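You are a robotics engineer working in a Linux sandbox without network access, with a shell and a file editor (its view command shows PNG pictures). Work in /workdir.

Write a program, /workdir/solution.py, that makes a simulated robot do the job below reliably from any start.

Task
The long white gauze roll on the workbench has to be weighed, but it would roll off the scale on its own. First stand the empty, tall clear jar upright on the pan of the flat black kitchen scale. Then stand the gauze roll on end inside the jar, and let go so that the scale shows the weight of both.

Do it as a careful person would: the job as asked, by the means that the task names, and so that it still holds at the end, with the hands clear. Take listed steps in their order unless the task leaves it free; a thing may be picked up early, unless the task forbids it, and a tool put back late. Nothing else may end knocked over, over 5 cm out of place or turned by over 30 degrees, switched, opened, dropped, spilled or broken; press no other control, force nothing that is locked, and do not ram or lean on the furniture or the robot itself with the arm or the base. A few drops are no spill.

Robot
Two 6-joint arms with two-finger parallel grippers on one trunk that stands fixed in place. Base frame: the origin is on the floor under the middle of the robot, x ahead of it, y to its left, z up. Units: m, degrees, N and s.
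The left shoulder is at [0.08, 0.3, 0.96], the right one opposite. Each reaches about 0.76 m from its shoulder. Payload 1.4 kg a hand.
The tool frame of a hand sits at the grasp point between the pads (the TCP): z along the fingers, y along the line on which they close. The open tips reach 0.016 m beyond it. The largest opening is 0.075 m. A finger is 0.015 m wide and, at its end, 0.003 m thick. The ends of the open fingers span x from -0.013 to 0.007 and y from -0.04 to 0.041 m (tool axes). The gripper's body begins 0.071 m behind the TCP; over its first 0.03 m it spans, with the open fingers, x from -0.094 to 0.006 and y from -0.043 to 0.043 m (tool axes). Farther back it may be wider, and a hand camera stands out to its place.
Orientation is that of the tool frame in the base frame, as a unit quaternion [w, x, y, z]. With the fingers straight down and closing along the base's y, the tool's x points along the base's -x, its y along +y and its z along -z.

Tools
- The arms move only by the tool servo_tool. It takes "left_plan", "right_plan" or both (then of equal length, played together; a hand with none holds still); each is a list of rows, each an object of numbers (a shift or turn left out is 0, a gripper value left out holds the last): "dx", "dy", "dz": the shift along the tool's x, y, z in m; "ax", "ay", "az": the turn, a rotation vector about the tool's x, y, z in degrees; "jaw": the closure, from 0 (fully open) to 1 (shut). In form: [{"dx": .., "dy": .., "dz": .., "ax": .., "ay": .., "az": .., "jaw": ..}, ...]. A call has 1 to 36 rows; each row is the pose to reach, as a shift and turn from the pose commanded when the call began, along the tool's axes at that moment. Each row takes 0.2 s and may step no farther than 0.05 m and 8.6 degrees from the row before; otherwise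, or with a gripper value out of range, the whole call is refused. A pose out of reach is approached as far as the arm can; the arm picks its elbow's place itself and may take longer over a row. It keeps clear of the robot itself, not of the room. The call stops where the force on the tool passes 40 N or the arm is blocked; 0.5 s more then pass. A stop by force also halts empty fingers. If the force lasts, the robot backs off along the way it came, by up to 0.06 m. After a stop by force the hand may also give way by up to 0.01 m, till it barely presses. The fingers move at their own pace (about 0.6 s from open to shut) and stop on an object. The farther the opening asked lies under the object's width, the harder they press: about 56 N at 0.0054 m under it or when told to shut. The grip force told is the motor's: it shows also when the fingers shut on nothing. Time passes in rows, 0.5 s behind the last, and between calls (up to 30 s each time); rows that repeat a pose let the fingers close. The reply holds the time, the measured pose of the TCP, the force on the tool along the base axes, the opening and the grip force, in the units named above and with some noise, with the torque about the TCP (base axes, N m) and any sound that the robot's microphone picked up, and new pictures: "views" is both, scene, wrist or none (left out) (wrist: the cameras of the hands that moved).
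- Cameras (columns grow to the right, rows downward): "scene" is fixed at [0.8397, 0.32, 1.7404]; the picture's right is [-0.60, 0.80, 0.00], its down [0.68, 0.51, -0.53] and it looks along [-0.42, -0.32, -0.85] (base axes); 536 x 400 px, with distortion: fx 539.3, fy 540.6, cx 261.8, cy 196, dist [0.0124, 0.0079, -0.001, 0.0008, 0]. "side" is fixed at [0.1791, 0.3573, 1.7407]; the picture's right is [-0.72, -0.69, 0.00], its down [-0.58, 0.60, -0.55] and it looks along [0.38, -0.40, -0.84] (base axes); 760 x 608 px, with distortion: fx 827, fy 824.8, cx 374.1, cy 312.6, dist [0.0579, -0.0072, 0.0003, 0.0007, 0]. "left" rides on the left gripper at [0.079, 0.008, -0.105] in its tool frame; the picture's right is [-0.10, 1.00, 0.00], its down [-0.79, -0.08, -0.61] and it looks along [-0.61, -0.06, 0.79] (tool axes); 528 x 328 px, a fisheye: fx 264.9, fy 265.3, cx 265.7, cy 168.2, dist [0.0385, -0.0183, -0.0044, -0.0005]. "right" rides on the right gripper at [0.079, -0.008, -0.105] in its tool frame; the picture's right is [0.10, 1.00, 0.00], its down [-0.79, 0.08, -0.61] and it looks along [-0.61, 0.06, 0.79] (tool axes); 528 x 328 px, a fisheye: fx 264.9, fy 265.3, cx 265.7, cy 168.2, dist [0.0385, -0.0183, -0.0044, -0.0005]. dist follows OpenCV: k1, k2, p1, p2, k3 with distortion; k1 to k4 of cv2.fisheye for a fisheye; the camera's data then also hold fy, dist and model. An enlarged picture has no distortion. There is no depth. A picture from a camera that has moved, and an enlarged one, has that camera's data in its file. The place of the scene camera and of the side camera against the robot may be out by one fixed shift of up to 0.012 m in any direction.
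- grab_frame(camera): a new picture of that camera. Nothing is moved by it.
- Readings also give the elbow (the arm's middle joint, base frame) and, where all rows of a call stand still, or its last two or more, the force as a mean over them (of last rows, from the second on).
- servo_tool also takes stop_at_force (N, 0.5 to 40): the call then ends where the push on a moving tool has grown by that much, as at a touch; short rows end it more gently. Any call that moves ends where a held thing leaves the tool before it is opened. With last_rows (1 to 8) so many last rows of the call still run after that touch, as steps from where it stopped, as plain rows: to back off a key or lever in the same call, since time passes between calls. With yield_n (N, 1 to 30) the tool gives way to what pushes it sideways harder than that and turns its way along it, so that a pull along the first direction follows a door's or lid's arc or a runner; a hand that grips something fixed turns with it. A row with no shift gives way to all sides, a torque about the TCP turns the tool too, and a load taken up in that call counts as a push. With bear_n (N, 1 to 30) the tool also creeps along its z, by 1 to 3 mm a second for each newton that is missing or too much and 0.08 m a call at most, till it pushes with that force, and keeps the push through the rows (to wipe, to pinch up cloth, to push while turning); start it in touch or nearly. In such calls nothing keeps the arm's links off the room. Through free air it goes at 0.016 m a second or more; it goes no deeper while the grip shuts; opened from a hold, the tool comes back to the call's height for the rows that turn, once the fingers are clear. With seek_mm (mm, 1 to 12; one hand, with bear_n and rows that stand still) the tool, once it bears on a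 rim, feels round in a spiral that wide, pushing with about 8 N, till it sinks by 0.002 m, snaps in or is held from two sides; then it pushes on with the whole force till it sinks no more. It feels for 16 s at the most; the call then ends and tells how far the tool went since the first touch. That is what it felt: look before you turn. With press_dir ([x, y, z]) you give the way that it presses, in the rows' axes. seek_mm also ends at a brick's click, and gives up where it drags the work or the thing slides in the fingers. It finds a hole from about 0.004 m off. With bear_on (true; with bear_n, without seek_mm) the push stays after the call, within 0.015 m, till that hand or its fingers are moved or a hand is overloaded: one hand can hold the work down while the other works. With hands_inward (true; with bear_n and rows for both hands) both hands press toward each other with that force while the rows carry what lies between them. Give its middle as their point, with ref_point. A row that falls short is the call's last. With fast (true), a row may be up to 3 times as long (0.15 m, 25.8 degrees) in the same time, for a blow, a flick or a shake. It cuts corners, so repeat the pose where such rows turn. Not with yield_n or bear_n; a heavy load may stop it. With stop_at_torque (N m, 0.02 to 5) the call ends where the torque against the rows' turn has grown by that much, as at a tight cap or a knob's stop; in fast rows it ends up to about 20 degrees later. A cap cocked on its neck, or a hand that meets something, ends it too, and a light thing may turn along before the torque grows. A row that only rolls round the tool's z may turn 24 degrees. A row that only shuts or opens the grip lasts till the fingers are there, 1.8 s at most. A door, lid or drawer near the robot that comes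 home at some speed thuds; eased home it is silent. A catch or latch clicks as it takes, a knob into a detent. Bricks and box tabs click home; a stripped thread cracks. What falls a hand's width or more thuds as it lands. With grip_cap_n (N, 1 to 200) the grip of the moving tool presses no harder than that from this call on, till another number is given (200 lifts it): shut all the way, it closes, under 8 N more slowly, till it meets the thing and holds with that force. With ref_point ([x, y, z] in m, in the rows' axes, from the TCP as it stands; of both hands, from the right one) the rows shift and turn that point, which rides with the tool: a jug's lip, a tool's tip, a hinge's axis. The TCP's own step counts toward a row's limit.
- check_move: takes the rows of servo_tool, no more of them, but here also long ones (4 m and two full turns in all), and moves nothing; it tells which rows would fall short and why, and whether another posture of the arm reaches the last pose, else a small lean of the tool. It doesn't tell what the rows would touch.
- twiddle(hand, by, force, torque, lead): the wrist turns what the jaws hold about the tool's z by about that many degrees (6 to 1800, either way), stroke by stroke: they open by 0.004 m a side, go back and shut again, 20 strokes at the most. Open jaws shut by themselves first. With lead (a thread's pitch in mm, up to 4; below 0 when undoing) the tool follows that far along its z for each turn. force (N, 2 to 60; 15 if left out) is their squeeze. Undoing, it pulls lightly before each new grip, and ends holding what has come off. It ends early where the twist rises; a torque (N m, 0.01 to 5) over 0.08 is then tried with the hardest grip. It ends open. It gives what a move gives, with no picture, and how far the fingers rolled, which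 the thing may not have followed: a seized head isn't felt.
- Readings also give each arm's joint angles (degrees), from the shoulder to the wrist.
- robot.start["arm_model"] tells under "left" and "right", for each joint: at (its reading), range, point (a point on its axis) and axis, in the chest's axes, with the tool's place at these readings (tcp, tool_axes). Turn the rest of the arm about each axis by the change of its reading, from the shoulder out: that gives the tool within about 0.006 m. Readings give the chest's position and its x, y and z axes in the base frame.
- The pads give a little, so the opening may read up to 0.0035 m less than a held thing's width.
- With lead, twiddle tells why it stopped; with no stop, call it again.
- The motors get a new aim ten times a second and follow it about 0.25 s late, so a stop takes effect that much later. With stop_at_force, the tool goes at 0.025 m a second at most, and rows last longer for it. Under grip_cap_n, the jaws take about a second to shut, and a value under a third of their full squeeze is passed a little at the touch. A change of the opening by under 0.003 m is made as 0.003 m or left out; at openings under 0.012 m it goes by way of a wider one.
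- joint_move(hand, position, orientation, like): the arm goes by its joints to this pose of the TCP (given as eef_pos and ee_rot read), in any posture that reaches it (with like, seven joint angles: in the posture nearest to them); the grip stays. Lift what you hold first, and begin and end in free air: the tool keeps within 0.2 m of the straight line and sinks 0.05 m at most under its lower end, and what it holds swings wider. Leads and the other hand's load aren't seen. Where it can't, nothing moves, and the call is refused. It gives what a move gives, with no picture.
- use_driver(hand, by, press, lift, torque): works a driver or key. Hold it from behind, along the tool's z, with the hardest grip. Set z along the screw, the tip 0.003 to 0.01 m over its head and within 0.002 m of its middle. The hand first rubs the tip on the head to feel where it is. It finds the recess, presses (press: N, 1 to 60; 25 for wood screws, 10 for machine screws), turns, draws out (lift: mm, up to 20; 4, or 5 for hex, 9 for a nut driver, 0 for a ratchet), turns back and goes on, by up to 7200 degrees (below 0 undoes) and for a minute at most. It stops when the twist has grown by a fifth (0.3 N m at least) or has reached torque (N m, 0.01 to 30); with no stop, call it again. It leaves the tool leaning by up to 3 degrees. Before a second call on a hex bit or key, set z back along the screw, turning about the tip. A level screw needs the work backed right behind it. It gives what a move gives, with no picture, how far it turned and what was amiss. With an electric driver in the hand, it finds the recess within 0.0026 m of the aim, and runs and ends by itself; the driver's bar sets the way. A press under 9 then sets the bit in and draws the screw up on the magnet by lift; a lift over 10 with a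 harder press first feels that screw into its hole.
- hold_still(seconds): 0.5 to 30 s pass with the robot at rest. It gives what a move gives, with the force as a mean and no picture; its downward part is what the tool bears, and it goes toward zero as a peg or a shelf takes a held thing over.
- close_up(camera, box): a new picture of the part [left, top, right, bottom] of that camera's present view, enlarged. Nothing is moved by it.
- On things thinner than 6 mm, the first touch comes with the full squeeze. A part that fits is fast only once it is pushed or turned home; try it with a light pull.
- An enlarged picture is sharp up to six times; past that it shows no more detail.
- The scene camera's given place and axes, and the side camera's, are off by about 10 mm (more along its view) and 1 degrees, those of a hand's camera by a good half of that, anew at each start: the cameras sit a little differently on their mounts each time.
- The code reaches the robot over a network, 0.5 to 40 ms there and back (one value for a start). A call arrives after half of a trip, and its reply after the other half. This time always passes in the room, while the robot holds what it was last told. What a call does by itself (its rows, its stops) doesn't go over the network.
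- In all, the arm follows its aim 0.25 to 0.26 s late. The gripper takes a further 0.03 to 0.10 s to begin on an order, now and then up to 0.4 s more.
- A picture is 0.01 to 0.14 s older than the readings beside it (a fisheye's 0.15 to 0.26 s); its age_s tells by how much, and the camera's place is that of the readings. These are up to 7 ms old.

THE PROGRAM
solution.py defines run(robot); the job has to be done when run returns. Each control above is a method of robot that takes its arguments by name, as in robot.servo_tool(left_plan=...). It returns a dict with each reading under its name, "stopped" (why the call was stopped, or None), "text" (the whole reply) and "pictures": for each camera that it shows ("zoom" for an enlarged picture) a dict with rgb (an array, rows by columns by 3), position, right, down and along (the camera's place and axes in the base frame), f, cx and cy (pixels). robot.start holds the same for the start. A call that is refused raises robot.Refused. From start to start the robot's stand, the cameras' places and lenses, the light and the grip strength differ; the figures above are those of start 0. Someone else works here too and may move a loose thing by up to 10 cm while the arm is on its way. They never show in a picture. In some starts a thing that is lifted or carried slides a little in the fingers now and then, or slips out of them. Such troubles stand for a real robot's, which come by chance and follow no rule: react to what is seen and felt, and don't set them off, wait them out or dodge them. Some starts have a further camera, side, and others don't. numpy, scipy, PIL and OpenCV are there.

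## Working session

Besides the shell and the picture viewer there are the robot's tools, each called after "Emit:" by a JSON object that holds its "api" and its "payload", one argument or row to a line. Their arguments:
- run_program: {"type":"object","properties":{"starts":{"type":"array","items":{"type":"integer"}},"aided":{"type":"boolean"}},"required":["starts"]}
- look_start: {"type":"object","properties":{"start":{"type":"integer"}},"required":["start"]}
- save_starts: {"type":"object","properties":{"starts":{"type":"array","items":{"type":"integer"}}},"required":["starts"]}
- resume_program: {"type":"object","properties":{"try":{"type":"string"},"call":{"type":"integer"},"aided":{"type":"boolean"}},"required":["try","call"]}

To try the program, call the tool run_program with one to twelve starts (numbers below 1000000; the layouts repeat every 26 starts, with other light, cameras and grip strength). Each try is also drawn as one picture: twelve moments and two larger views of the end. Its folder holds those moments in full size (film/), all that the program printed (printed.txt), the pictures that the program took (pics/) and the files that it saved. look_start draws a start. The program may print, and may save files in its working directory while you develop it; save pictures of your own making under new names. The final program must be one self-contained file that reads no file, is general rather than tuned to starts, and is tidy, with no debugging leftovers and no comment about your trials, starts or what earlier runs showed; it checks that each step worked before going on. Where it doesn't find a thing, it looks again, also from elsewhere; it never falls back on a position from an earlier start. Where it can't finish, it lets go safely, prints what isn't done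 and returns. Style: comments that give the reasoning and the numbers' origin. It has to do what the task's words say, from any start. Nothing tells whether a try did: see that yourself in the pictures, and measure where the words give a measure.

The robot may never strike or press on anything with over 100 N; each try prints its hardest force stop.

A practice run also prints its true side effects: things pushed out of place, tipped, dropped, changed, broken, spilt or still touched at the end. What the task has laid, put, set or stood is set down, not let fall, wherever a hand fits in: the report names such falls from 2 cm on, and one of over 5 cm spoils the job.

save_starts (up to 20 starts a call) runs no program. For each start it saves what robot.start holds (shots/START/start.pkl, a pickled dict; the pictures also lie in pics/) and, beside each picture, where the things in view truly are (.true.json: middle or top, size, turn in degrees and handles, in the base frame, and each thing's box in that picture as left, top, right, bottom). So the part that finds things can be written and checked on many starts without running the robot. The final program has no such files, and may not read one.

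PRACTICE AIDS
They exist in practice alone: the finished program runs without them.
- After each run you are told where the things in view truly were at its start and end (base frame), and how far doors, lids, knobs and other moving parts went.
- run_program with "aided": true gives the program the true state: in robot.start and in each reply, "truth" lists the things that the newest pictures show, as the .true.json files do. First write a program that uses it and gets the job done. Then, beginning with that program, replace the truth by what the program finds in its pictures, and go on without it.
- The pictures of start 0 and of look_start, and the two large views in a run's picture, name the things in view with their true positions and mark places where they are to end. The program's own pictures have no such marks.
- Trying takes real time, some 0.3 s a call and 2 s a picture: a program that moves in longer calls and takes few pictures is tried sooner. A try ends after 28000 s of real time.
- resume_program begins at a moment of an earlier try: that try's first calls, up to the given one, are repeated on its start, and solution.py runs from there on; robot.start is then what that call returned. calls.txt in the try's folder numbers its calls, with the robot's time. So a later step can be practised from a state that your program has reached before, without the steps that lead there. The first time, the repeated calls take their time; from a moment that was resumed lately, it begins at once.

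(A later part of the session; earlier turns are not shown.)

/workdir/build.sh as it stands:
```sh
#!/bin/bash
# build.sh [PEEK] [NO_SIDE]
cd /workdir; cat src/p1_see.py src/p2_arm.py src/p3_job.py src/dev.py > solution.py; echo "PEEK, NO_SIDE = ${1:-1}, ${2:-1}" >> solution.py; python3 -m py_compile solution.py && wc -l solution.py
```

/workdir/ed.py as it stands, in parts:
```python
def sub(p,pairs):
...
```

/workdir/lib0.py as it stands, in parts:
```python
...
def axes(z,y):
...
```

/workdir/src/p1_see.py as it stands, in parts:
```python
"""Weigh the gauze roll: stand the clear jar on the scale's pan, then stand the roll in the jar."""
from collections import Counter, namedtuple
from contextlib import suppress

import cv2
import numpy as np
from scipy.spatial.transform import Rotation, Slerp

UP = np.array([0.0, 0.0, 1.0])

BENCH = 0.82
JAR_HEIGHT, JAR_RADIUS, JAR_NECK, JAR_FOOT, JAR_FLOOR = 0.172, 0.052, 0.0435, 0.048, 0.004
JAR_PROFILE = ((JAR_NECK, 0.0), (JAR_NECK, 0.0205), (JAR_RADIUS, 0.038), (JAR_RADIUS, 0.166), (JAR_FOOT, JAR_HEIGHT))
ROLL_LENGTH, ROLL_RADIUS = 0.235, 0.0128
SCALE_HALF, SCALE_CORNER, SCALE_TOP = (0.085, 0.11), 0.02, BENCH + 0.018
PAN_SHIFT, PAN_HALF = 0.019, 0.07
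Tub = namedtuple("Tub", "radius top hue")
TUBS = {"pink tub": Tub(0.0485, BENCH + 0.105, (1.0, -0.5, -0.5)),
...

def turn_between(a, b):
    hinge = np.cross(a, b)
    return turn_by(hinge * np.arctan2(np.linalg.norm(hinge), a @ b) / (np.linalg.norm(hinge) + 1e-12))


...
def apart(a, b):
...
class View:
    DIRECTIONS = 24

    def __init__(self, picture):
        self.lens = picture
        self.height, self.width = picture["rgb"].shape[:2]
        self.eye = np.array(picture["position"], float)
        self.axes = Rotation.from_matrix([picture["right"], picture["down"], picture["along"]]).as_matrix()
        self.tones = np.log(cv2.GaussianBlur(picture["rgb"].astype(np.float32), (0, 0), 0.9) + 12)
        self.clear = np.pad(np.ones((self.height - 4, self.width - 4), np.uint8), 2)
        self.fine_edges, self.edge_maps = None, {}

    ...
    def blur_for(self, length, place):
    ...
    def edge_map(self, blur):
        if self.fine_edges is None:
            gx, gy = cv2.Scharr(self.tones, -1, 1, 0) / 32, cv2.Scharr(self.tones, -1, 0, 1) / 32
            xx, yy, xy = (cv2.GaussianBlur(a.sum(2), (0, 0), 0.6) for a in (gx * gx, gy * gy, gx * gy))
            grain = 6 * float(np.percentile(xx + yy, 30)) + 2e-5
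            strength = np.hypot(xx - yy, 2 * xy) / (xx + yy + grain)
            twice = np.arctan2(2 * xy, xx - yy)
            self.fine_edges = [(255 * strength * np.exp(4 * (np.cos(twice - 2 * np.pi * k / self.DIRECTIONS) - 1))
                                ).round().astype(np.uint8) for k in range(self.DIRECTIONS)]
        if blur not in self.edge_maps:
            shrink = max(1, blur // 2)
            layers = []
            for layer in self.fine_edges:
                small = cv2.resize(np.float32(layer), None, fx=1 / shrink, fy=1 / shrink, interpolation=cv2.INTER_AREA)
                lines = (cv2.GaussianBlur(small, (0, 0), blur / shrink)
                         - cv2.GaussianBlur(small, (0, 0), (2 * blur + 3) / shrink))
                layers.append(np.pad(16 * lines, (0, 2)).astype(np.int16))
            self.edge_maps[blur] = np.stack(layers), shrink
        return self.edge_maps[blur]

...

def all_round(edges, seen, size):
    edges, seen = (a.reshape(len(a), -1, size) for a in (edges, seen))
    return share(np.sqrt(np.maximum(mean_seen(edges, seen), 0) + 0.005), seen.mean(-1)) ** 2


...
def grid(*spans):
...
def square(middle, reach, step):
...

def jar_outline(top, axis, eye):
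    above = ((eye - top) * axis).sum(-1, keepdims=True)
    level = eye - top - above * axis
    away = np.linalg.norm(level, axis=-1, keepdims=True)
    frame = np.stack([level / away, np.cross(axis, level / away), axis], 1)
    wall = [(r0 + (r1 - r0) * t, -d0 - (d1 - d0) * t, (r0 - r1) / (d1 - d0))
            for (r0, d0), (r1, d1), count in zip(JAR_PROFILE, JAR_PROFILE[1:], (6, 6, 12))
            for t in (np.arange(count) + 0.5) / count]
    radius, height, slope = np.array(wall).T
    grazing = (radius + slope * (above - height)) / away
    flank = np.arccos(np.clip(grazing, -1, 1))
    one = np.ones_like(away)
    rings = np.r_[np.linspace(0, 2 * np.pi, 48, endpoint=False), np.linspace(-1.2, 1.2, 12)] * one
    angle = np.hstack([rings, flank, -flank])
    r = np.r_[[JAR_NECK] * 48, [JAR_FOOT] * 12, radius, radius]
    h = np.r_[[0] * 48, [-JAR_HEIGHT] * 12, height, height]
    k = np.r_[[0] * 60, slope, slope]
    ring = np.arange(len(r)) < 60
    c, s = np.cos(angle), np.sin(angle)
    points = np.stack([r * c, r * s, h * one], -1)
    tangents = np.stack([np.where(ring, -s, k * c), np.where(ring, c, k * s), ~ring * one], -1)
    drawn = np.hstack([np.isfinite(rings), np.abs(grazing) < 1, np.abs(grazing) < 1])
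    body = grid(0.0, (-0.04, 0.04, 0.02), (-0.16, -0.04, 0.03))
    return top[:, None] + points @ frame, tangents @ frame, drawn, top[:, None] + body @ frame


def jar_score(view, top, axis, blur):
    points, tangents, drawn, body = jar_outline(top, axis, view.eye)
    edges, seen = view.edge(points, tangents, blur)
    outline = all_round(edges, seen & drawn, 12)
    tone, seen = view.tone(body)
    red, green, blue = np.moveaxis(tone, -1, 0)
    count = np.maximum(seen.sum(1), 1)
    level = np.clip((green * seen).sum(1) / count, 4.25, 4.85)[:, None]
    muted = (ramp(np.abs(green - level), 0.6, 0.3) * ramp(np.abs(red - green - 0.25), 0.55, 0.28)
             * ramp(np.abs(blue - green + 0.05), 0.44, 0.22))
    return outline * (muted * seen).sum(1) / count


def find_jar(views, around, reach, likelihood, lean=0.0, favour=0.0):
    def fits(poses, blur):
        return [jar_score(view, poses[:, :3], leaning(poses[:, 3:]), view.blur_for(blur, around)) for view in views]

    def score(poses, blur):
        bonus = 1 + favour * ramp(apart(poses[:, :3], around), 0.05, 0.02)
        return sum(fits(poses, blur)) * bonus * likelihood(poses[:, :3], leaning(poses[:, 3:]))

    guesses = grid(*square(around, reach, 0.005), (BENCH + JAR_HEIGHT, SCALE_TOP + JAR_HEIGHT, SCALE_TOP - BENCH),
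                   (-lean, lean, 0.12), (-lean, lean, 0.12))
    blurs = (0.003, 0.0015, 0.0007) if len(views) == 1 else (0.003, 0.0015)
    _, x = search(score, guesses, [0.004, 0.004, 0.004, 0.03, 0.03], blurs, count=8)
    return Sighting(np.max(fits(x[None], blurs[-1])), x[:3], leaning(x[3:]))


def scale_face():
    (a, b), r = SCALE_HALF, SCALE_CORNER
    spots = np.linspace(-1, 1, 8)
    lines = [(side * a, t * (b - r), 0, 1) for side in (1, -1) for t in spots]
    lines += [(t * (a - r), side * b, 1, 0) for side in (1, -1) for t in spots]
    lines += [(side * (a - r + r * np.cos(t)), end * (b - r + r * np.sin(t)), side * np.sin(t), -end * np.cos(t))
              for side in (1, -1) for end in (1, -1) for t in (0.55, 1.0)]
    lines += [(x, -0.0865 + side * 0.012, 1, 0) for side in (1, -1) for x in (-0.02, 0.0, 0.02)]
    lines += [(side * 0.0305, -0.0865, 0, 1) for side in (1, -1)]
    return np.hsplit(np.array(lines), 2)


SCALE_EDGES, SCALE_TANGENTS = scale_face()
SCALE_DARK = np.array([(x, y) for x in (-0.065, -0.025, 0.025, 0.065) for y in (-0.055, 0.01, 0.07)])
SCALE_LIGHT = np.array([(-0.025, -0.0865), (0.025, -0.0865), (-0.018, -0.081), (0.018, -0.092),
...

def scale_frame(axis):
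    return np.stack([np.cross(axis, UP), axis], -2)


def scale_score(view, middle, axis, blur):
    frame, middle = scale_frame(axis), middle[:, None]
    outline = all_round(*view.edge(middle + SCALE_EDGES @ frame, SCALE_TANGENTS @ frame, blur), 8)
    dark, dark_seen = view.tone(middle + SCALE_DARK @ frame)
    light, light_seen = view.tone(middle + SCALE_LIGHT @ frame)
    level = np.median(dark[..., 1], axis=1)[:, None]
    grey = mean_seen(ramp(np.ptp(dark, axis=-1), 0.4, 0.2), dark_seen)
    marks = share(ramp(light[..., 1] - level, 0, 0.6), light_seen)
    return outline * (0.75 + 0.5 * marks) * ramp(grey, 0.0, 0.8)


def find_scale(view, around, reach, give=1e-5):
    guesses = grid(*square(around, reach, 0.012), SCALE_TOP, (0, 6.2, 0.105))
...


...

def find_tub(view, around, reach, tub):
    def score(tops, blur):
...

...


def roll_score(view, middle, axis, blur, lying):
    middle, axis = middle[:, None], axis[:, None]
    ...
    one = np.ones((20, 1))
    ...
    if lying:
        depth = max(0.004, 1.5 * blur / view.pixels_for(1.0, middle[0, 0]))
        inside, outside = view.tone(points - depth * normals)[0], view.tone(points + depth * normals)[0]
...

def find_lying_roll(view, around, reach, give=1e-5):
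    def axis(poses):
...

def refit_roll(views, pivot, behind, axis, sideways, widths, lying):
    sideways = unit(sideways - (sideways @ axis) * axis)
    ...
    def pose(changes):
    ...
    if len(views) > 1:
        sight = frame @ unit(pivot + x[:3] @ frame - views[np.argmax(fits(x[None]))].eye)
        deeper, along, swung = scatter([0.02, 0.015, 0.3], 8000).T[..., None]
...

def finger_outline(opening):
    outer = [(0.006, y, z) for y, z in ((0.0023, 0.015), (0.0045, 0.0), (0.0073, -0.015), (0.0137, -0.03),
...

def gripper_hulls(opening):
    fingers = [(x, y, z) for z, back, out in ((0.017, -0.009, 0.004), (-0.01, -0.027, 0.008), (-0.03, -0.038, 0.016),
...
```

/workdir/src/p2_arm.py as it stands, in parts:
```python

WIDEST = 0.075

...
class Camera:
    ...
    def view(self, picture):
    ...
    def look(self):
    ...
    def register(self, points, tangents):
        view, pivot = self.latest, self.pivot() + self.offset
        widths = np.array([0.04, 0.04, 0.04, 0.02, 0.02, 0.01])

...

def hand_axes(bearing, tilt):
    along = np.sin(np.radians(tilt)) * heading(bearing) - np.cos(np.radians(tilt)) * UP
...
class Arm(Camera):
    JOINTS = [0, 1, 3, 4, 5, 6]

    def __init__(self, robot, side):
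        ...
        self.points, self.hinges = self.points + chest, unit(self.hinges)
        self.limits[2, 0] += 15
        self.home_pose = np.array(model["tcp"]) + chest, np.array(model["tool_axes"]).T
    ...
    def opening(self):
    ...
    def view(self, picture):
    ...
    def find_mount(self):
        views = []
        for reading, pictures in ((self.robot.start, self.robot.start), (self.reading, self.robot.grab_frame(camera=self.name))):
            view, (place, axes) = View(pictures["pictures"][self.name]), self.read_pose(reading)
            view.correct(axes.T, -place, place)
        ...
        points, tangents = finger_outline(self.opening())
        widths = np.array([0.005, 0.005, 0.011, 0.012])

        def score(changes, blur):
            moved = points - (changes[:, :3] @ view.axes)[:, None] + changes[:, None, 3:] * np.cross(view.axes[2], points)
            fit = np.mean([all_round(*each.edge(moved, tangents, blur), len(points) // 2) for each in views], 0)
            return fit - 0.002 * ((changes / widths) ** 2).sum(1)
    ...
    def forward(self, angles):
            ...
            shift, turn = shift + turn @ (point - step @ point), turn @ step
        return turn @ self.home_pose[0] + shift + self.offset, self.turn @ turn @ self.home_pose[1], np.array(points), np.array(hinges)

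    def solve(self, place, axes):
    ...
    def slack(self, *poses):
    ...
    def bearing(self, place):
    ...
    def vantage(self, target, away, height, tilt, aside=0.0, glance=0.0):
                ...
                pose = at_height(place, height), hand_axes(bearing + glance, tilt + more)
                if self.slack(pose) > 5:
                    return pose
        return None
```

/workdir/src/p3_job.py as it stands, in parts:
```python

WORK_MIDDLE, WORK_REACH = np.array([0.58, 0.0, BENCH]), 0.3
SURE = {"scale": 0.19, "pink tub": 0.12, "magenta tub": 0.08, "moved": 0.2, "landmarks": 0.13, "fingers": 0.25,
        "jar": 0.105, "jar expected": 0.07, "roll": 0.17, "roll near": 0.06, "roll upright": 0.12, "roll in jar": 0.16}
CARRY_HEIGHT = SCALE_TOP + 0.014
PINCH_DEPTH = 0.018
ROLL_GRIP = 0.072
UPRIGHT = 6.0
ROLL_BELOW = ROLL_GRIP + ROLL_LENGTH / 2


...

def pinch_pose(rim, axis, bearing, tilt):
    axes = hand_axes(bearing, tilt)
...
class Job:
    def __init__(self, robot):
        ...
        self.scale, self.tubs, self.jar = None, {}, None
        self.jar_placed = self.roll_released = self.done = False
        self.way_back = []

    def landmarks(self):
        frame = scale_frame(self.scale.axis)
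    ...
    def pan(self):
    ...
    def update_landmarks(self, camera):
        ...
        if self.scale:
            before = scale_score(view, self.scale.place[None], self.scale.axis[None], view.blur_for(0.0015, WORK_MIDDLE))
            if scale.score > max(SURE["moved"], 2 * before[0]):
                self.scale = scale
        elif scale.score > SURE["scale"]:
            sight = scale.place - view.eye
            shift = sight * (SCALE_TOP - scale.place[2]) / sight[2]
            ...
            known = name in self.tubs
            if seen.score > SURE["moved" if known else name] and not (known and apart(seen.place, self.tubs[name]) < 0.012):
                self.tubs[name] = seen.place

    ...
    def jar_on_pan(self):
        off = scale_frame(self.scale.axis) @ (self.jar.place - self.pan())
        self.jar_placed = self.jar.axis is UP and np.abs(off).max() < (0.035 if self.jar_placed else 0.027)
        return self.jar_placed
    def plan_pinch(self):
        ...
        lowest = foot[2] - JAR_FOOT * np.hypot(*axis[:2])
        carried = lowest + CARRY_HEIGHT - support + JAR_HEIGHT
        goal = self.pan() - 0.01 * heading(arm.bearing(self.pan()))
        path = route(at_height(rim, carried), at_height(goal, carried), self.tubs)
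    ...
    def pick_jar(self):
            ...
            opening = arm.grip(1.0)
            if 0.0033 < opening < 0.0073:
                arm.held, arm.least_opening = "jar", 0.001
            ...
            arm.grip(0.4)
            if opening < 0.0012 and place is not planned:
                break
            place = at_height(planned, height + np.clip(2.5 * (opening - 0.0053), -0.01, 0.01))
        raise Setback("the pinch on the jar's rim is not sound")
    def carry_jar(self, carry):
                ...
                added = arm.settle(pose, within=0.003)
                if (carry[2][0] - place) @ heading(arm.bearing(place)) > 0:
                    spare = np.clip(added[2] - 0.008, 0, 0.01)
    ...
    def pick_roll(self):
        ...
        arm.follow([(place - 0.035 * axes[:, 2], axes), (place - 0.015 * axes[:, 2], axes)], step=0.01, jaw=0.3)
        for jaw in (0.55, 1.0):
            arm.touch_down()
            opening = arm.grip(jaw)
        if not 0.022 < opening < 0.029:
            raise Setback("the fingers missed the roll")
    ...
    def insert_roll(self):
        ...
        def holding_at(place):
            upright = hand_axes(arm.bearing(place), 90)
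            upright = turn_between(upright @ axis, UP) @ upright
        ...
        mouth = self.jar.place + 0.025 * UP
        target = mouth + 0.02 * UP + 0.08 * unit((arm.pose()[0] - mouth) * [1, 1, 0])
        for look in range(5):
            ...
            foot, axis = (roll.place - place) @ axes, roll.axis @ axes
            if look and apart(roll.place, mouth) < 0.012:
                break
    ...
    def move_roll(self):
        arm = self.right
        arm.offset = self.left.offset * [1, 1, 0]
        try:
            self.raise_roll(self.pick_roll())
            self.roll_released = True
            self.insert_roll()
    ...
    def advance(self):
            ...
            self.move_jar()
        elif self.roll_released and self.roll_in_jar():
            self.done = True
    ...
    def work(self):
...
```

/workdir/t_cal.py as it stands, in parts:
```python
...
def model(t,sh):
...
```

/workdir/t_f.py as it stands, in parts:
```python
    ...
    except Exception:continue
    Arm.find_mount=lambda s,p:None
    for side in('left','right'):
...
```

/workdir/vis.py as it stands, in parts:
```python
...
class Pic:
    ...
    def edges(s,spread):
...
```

```bash
cd /workdir && cp -r src src_018 && cat >> ed.py <<'E'

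import ast,textwrap
def doc(p,docs):
    """set docstrings by qualified name"""
    s=open(p).read();L=s.split('\n');found={}
    for n in ast.parse(s).body:
        if isinstance(n,(ast.FunctionDef,ast.ClassDef)):
            found[n.name]=n
            if isinstance(n,ast.ClassDef):
                for m in n.body:
                    if isinstance(m,ast.FunctionDef):found[n.name+'.'+m.name]=m
    for name,text in sorted(docs.items(),key=lambda d:-found[d[0]].lineno):
        n=found[name];pad=' '*(n.col_offset+4);paras=[' '.join(t.split()) for t in text.split('||')]
        if len(paras)==1:
            new=[pad+'"""'+paras[0]+'"""'];assert len(new[0])<=120,(name,len(new[0]))
        else:
            new=[pad+'"""'+paras[0]];assert len(new[0])<=120,(name,len(new[0]))
            for t in paras[1:]:new+=['']+textwrap.wrap(t,118,initial_indent=pad,subsequent_indent=pad)
            new+=[pad+'"""']
        b=n.body[0]
        if ast.get_docstring(n) or isinstance(b,ast.Pass):L[b.lineno-1:b.end_lineno]=new
        else:L[n.lineno:n.lineno]=new+(['']if isinstance(n,ast.ClassDef) else [])
    open(p,'w').write('\n'.join(L))
def com(p,pairs):
    """put a comment before the one line that holds the anchor"""
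    L=open(p).read().split('\n')
    for a,text in pairs:
        i=[k for k,l in enumerate(L) if a in l];assert len(i)==1,(a,len(i));i=i[0]
        pad=L[i][:len(L[i])-len(L[i].lstrip())]+'# '
        L[i:i]=textwrap.wrap(' '.join(text.split()),118,initial_indent=pad,subsequent_indent=pad)
    open(p,'w').write('\n'.join(L))
E
python3 - <<'E'
from ed import *
p='src/p1_see.py'
sub(p,[('"""Weigh the gauze roll: stand the clear jar on the scale\'s pan, then stand the roll in the jar."""',
'''"""Weigh the gauze roll: stand the clear jar on the scale's pan, then stand the roll in the jar.

The jar is wider than the jaws, so the left hand pinches its rim and carries it low onto the pan. The right hand takes
the roll near one end, turns it upright and lowers it through the jar's mouth, while the left hand's camera watches.

There is no depth and the jar has no colour of its own, so things are found by fitting their known outlines to the
edges in the pictures. Cameras and hands are each off by up to a centimetre and some degrees, so the scale and the two
tubs beside it serve as landmarks that tie them to one frame. After every step, and after every setback, the program
looks again and chooses the next step from what it sees.

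Lengths are in metres, in the base frame. Bearings are in radians, tilts and joint angles in degrees.
"""'''),
("PAN_SHIFT, PAN_HALF = 0.019, 0.07\n","PAN_SHIFT = 0.019  # from the scale's middle to the pan's, away from the display\n"),
("    DIRECTIONS = 24\n","    DIRECTIONS = 24  # edges are sorted by their direction, in steps of 7.5 degrees\n"),
])
doc(p,{
'heading':"The level unit vector at this bearing.",
'leaning':"The unit vector that leans from the upright by these slopes along x and y.",
'turn_between':"The shortest turn that takes the direction a to b.",
'apart':"The distance as seen from above.",
'View':"One picture with its camera's pose. It tells the colour and the edge strength at points of the room.",
'View.correct':"Turn the camera about the pivot and shift it.",
'View.pixel':"Columns and rows of these points, by OpenCV's pinhole or fisheye model.",
'View.hide':"Leave out the part of the picture that the hull of these points covers.",
'View.blur_for':"The power of two, in pixels, that is nearest to this length at that place.",
'View.tone':"The colour (log RGB) at these points, and whether each is in view.",
'View.edge_map':"Edge strength per direction, blurred by so many pixels; and the factor by which the map is shrunk.",
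'View.edge':"The strength of an edge through each point along its tangent, and whether the point is in view.",
'share':"The mean over what is in view, marked down so that a glimpse cannot outscore a full view.",
'all_round':"Score an outline in stretches of this size. Roots make faint edges all round beat a single strong one.",
'ramp':"0 at low, 1 at high, linear between.",
'grid':"All combinations, one a row. A span is (first, last, step) or a fixed number.",
'climb':"Maximise the score near the start: draw guesses, refit their spread to the best eighth, and repeat.",
'search':"""The best (score, parameters), coarse to fine.||A wide blur lets sparse guesses feel an edge from afar. The best
 few that lie well apart are then refined under ever finer blurs, since only sharp edges tell the thing from the clutter.""",
'jar_outline':"""What the eye sees of jars with these rims and axes.||Returns points on the outline (48 on the rim, 12 on the
 foot's near side, 24 on each flank), their tangents, whether each lies on the outline from this eye, and points inside the body.""",
'jar_score':"How well each jar fits: edges all round, and a body that greys and evens out what lies behind it.",
'find_jar':"""The jar's rim and axis that fit all views best, within reach of around.||The likelihood weighs poses by whether
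 a jar can stand so. lean is the largest slope tried, and favour a bonus for poses at around, to settle near ties.""",
'scale_face':"""Points and tangents on the scale's edge and on its display's, in the scale's own axes.||The display measures
 61 by 24 mm, and its middle lies 86.5 mm from the scale's.""",
'scale_frame':"The scale's own axes: across it, and along it away from the display.",
'scale_score':"How well each scale fits: its outline, a grey face, and light marks that tell its two ends apart.",
'find_scale':"The scale's top and direction. give frees its height, so that its size in the picture sets its distance.",
'find_tub':"The middle of a tub's top: a ring of its radius and hue, at its height.",
'roll_score':"""How well each roll fits: two flanks, two ends and a white body.||A stretch of flank counts only together with
 the one opposite, so that the single edges of paper and bench score nothing.""",
'find_lying_roll':"The roll's middle and axis on the bench. give frees its height and slope for a camera that is off.",
'refit_roll':"""Fit the roll near where it is expected: along axis through pivot, with the length behind to its rear end.||The
 widths are the expected errors: shifts along sideways, across it and along the axis, then two slopes.""",
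'finger_outline':"Points and tangents, in tool axes, on the finger edges that the hand's camera sees (measured shape).",
'gripper_hulls':"Hulls round the two fingers and the gripper's body, in tool axes, some 2 mm larger than they are.",
})
com(p,[
("BENCH = 0.82","Measured sizes of the bench and of the things on it. Their places are always taken from the pictures."),
("JAR_PROFILE = ","The jar's wall as (radius, depth below the rim): neck, shoulder, body and foot."),
("Tub = namedtuple","The two tubs are the only tall things near the scale: landmarks for the cameras, obstacles for the carried jar. A hue holds the weights of log R, G and B that single the tub's colour out."),
("self.tones = np.log","In logarithms, light and colour cast drop out of all differences; the 12 tames the grain in the dark."),
("grain = 6 *","Most of a picture is plain, so a low percentile of the gradients measures its grain. Scaled by it, a faint edge of clear plastic counts nearly as much as a stark one."),
("lines = (cv2.GaussianBlur","Less a wider blur, a lone line stands out and a patch of texture scores nothing."),
("grazing = (radius","The flank is where the line of sight grazes the wall."),
("muted = (ramp","Seen through two walls, things are of middling brightness (4.25 to 4.85 is 58 to 116 of 255) and a little warm."),
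("guesses = grid(*square(around, reach, 0.005), (BENCH + JAR","The jar stands on the bench or on the scale. The grid's step is under twice the first blur, so none is missed."),
("SCALE_DARK = ","Spots on the plain face, and on the display and the maker's name."),
("depth = max(0.004","On the bench the roll is bluer or paler than what lies beside it. An end counts only if the roll keeps its tint right up to it; pale wood beyond the true end would otherwise lengthen the fit."),
("sight = frame @ unit","The best view pins all but the depth along its line of sight: search that again, for the other views' sake."),
])
p='src/p2_arm.py'
sub(p,[("WIDEST = 0.075","WIDEST = 0.075  # the jaws' largest opening"),
("    JOINTS = [0, 1, 3, 4, 5, 6]","    JOINTS = [0, 1, 3, 4, 5, 6]  # the third of the seven readings is fixed"),
("                if self.slack(pose) > 5:\n                    return pose","                if self.slack(pose) > 12:\n                    return pose"),
("        for reading, pictures in ((self.robot.start, self.robot.start), (self.reading, self.robot.grab_frame(camera=self.name))):\n",
 "        start = self.robot.start\n        for reading, pictures in ((start, start), (self.reading, self.robot.grab_frame(camera=self.name))):\n"),
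("            moved = points - (changes[:, :3] @ view.axes)[:, None] + changes[:, None, 3:] * np.cross(view.axes[2], points)\n",
 "            rolled = points + changes[:, None, 3:] * np.cross(view.axes[2], points)\n            moved = rolled - (changes[:, :3] @ view.axes)[:, None]\n"),
("        return turn @ self.home_pose[0] + shift + self.offset, self.turn @ turn @ self.home_pose[1], np.array(points), np.array(hinges)\n",
 "        place, axes = self.home_pose\n        return turn @ place + shift + self.offset, self.turn @ turn @ axes, np.array(points), np.array(hinges)\n"),
])
doc(p,{
'Setback':"A step did not work. The job looks again and goes on from what it sees.",
'Camera':"A camera, with the turn and offset that bring its given pose into the landmarks' frame.",
'Camera.close_up':"An enlarged view that spans half to each side of the place; the whole view if the place is outside.",
'Camera.register':"Correct the camera's pose so that the landmarks' outlines fall on the latest picture's edges.",
'hand_axes':"Tool axes with the fingers tilted from straight down toward the bearing, closing level across it.",
'Arm':"""An arm and its camera. Poses are (place, axes) of the TCP, in the landmarks' frame.||The camera rides on the hand, so
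 the correction that registers it also corrects the motors' reading of the hand.""",
'Arm.find_mount':"""Find how far the camera sits off its given place, from where it sees the hand's own fingers.||Two pictures
 from different poses are used: only the fingers' edges are the same in both.""",
'Arm.forward':"The TCP's place and axes at these joint angles, and each joint's point and hinge.",
'Arm.solve':"Joint angles for the pose by damped least squares (a radian weighs as 0.2 m), or None.",
'Arm.slack':"The least distance of any joint from its limit over these poses; negative when one is out of reach.",
'Arm.bearing':"The direction from the shoulder to the place. A hand that points this way reaches farthest.",
'Arm.send':"Run the rows, and check that nothing stopped them and that what was held still is.",
'Arm.follow':"""Move through the poses in rows of at most step and 7 degrees (the limits are 0.05 m and 8.6).||The rows are
 reckoned from the measured pose but act on the commanded one, so the arm's sag is made up for.""",
'Arm.miss':"How far the hand is from the pose; a turn counts by what it moves 0.1 m away.",
'Arm.settle':"Nudge the hand against the joints' friction till it is at the pose. Returns the sum of the nudges.",
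'Arm.swing':"Go to the pose through free air, evenly in the joints, so that no joint meets its limit on the way.",
'Arm.touch_down':"""Lower the hand gently till it, or what it holds, rests on something.||The joints' friction would trip a stop
 on force, whereas bearing goes by the force beyond it. Six rows take the hand some 20 mm through free air, so under 6 mm means touch.""",
'Arm.grip':"Set the jaws, wait a second for them, and return the opening.",
'Arm.let_go':"Take what is held along the way, set it down, and open at least to jaw, whatever goes wrong meanwhile.",
'Arm.raised':"The pose lifted and drawn back a little, with the fingers nosed up as far as the reach demands.",
'Arm.in_the_way':"From 0 to 1, how much the forearm and hand (about 0.06 m in radius) would hide the target from the eye.",
'Arm.vantage':"""A pose from which the hand's camera sees the target, or None.||The hand stands away short of the target, moved
 round it by aside. glance turns the hand about its camera, 0.12 m behind the TCP, to take the fingers out of the way.
 Where the arm cannot reach that, the hand backs off first and noses up last, which keeps the bench in view.""",
})
com(p,[
("widths = np.array([0.04, 0.04, 0.04","A hand is read some degrees off (0.04 rad), which moves its camera by a centimetre or two."),
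("widths = np.array([0.005, 0.005, 0.011","The stated errors of the mount: across the view, along it, and a roll about it."),
("self.limits[2, 0] += 15","The command lies a centimetre above the sagging hand, so the elbow must stay short of straight."),
])
E
awk 'length>120{print FILENAME": "FNR": "length}' src/p[123]*.py; ./build.sh 1 1
```

```text
src/p3_job.py: 75: 121
src/p3_job.py: 88: 124
1307 solution.py
```

```bash
cd /workdir && python3 - <<'E'
from ed import *
p='src/p3_job.py'
sub(p,[
("UPRIGHT = 6.0\n","UPRIGHT = 6.0\nON_PAN, STILL_ON_PAN = 0.027, 0.035\n"),
("(0.035 if self.jar_placed else 0.027)","(STILL_ON_PAN if self.jar_placed else ON_PAN)"),
("PINCH_DEPTH = 0.018\n","PINCH_DEPTH, PINCH_OPENING, PINCH_TAPER = 0.018, 0.0053, 2.5\n"),
("if 0.0033 < opening < 0.0073:","if abs(opening - PINCH_OPENING) < 0.002:"),
("np.clip(2.5 * (opening - 0.0053), -0.01, 0.01)","np.clip(PINCH_TAPER * (opening - PINCH_OPENING), -0.01, 0.01)"),
("            before = scale_score(view, self.scale.place[None], self.scale.axis[None], view.blur_for(0.0015, WORK_MIDDLE))\n",
 "            blur = view.blur_for(0.0015, WORK_MIDDLE)\n            before = scale_score(view, self.scale.place[None], self.scale.axis[None], blur)\n"),
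("            if seen.score > SURE[\"moved\" if known else name] and not (known and apart(seen.place, self.tubs[name]) < 0.012):\n",
 "            unmoved = known and apart(seen.place, self.tubs[name]) < 0.012\n            if seen.score > SURE[\"moved\" if known else name] and not unmoved:\n"),
("        self.way_back = []\n\n    def landmarks","        self.way_back = []  # the poses by which the held thing came, to return it if a step fails\n\n    def landmarks"),
("self.roll_released = self.done","self.roll_offered = self.done"),("self.roll_released = True","self.roll_offered = True"),("elif self.roll_released","elif self.roll_offered"),
])
doc(p,{
'route':"""Thirteen places for the jar's rim from start to goal, round the tubs.||The path is an elastic band that the tubs push
 out to 20 mm of clearance. If the jar cannot pass between them, it goes over them instead.""",
'pinch_pose':"""The hand's pose for pinching the neck's wall on the left of the jar, one finger inside and one outside.||The
 fingers reach 15 mm beyond the TCP and span -7.5 to 6 mm across at their ends. The stretch of them that dips below the rim is
 centred on the wall's tangent point, so that shutting them does not push the jar along.""",
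'Job':"What is known of the bench, and the steps of the job.",
'Job.landmarks':"Points and tangents on the outlines of the scale and the tubs.",
'Job.beyond_scale':"How far these places lie outside the scale's outline, seen from above; negative inside.",
'Job.jar_likelihood':"From 0 to 1, whether a jar can stand so: its foot on the bench or the scale, and not in a tub.",
'Job.update_landmarks':"""Take the scale and the tubs from the camera's latest view.||The first camera that sees the scale sets
 the frame. Later, a landmark is replaced only where it clearly shows elsewhere, because an arm may just be hiding it.""",
'Job.survey':"Take new pictures with the fixed cameras, and notice landmarks that have been moved.",
'Job.look_for_scale':"Look again with the fixed cameras, then with each hand's camera from two places.",
'Job.watchers':"The cameras that are tied to the landmarks.",
'Job.sight_jar':"Find the jar in whole views, then refine it in close-ups. Tells whether it was seen.",
'Job.look_for_jar':"""Look where the jar was last, then at the whole place round the scale, each from up to two sides.||At 1.13 m
 the hand passes over the jar and a roll standing in it. Places where the arm leaves the scene camera's view free come first.""",
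'Job.plan_pinch':"""The hand's pose for the pinch and its poses for the carry.||The jar must stay upright, so the hand keeps one tilt
 throughout: the steepest that reaches all the way. From 48 degrees on the arm reaches the pan; beyond 75 the fingers lie too flat on the rim.""",
'Job.pick_jar':"Look at the jar from close by, in case it has been moved, and pinch its rim. Returns the carry's poses.",
'Job.carry_jar':"""Carry the jar in short legs, checking the pinch after each.||A pinch that has narrowed means that the jar has
 slid down. If its foot was well over the scale, the scale has caught it, and it is lifted again. Otherwise it may hang against
 the scale's side, and has to be put back and taken anew.""",
'Job.move_jar':"Stand the jar on the pan, or after a setback where it was; then lift the fingers out of its mouth.",
'Job.look_for_roll':"""Find the whole roll with the right hand's camera, whose errors are those of the hand that will grip it.||It
 looks where the fixed cameras see the roll, and then over the rest of the bench that this hand reaches.""",
'Job.across_roll':"Tool axes with x along the roll and the fingers astride it, leaning away from the shoulder by lean.",
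'Job.roll_grip':"""The steepest grip that leaves the roll's long part pointing along toward, or None.||The hand's camera is on the
 tool's +x, so it looks along that long part. The height allows for 10 mm of error in the fit; touch sets the final one.""",
'Job.stand_up_path':"""Poses that lift the roll by 5 cm and turn it upright about its far end, the hand ending level.||That end
 stays low and over the free place where the roll lay, but 0.13 m from the jar's axis, which leaves room for the hand.""",
'Job.choose_grip':"Of the roll's two ends, take one from which the arm can stand it up; rather the one far from the jar.",
'Job.over_roll':"The grip's pose raised by height, and drawn toward the shoulder as far as the reach demands.",
'Job.pick_roll':"Find the roll, check it again from just above, and grip it. Returns the grip's pose.",
'Job.raise_roll':"Stand the roll up, check that the jar is still on the pan, and lift the roll's foot 4 cm above its rim.",
'Job.sight_upright_roll':"The foot and axis of a roughly upright roll as the watchers see it, or None.",
'Job.insert_roll':"""Steer the roll's foot over the jar's mouth by sight, and lower it to just above the jar's floor.||foot and axis
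 describe the roll in tool axes. Each look measures them anew, with the cameras that placed the jar; this takes up both the
 right hand's own error and any slide of the roll in the fingers.""",
'Job.move_roll':"Stand the roll in the jar, or after a setback lay it back; then draw the hand back along its fingers.",
'Job.roll_in_jar':"Whether the roll is seen with its foot inside the jar and its shaft through the mouth.",
'Job.get_ready':"Survey the bench while the arms hide none of it, then lift the hands above the things on it.",
'Job.advance':"Look at how things stand, and take the next step that is still missing.",
'Job.work':"Advance till the job is seen done. That takes three rounds; the others are for setbacks.",
})
com(p,[
("WORK_MIDDLE, WORK_REACH =","The part of the bench that lies within the arms' reach: where the searches begin."),
("SURE = {","The least scores that count as a sighting. A crisp outline scores about 0.3, the jar's faint one about 0.15, and a chance fit in clutter up to about 0.1. Less will do where the thing is expected in just that place."),
("CARRY_HEIGHT = ","The jar's foot is carried low, so that it would land on its feet if it slipped: 3 mm for the tare button, 6 mm by which the load bends the arm unread, and 5 mm to spare."),
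("PINCH_DEPTH, PINCH_OPENING","The flat pads bridge more of the curved wall the deeper they dip, so the opening gauges the depth: 5.3 mm at 18 mm, just above the jar's shoulder, and 2.5 mm of depth for each further millimetre."),
("ROLL_GRIP = ","The roll is held this far from its middle: 45 mm from its top end, which keeps the fingers 15 mm over the jar's rim."),
("UPRIGHT = ","A jar with its foot on the scale's edge leans by 10 degrees or more; a fit is good to about 3."),
("ON_PAN, STILL_ON_PAN =","How far the jar may stand from the pan's middle. The foot is wholly on the plate up to 85 - 48 = 37 mm; the first check keeps 10 mm of that for the error of the look."),
("sight = scale.place - view.eye","The camera errs most along its view. Slide it along that line till the scale lies at its true height."),
("carried = lowest + CARRY","The lift is reckoned from the foot as seen, so that an error in the seen height drops out."),
("goal = self.pan() - 0.01","In touching down, the elbow sticks while the shoulder sinks, which takes the hand about 10 mm outward."),
("if opening < 0.0012 and","Shut on nothing even after going deeper: the wall is not between the fingers."),
("if (carry[2][0] - place) @","Of the nudges that the lift needed, 8 mm bear the load and the rest is held back by the shoulder's friction. An outward move sets that free, so the next leg leaves it out."),
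("for jaw in (0.55, 1.0):","With their tips on the bench the fingers reach below the roll's middle. A leaning hand touches with one tip first, so it closes halfway and sinks again."),
("if not 0.022 < opening < 0.029:","The roll is 26 mm thick, and the pads give up to 3.5 mm."),
("upright = hand_axes(arm.bearing(place), 90)","The hand's pose that puts the roll's foot there: the roll upright, or slanted if the reach demands it."),
("target = mouth + 0.02 * UP","The first look is taken beside the jar, where the roll cannot strike it however it hangs."),
("if look and apart(roll.place, mouth)","The mouth leaves the roll about 28 mm all round."),
("arm.offset = self.left.offset","The landmarks' frame is the scene camera's; both hands are shifted against it by much the same."),
])
E
awk 'length>120{print FILENAME": "FNR": "length}' src/p[123]*.py; ./build.sh 1 1; cat > final.sh <<'E'
#!/bin/bash
cd /workdir; cat src/p1_see.py src/p2_arm.py src/p3_job.py > solution.py; python3 -m py_compile solution.py && wc -l solution.py
E
chmod +x final.sh
```

```text
1406 solution.py
```

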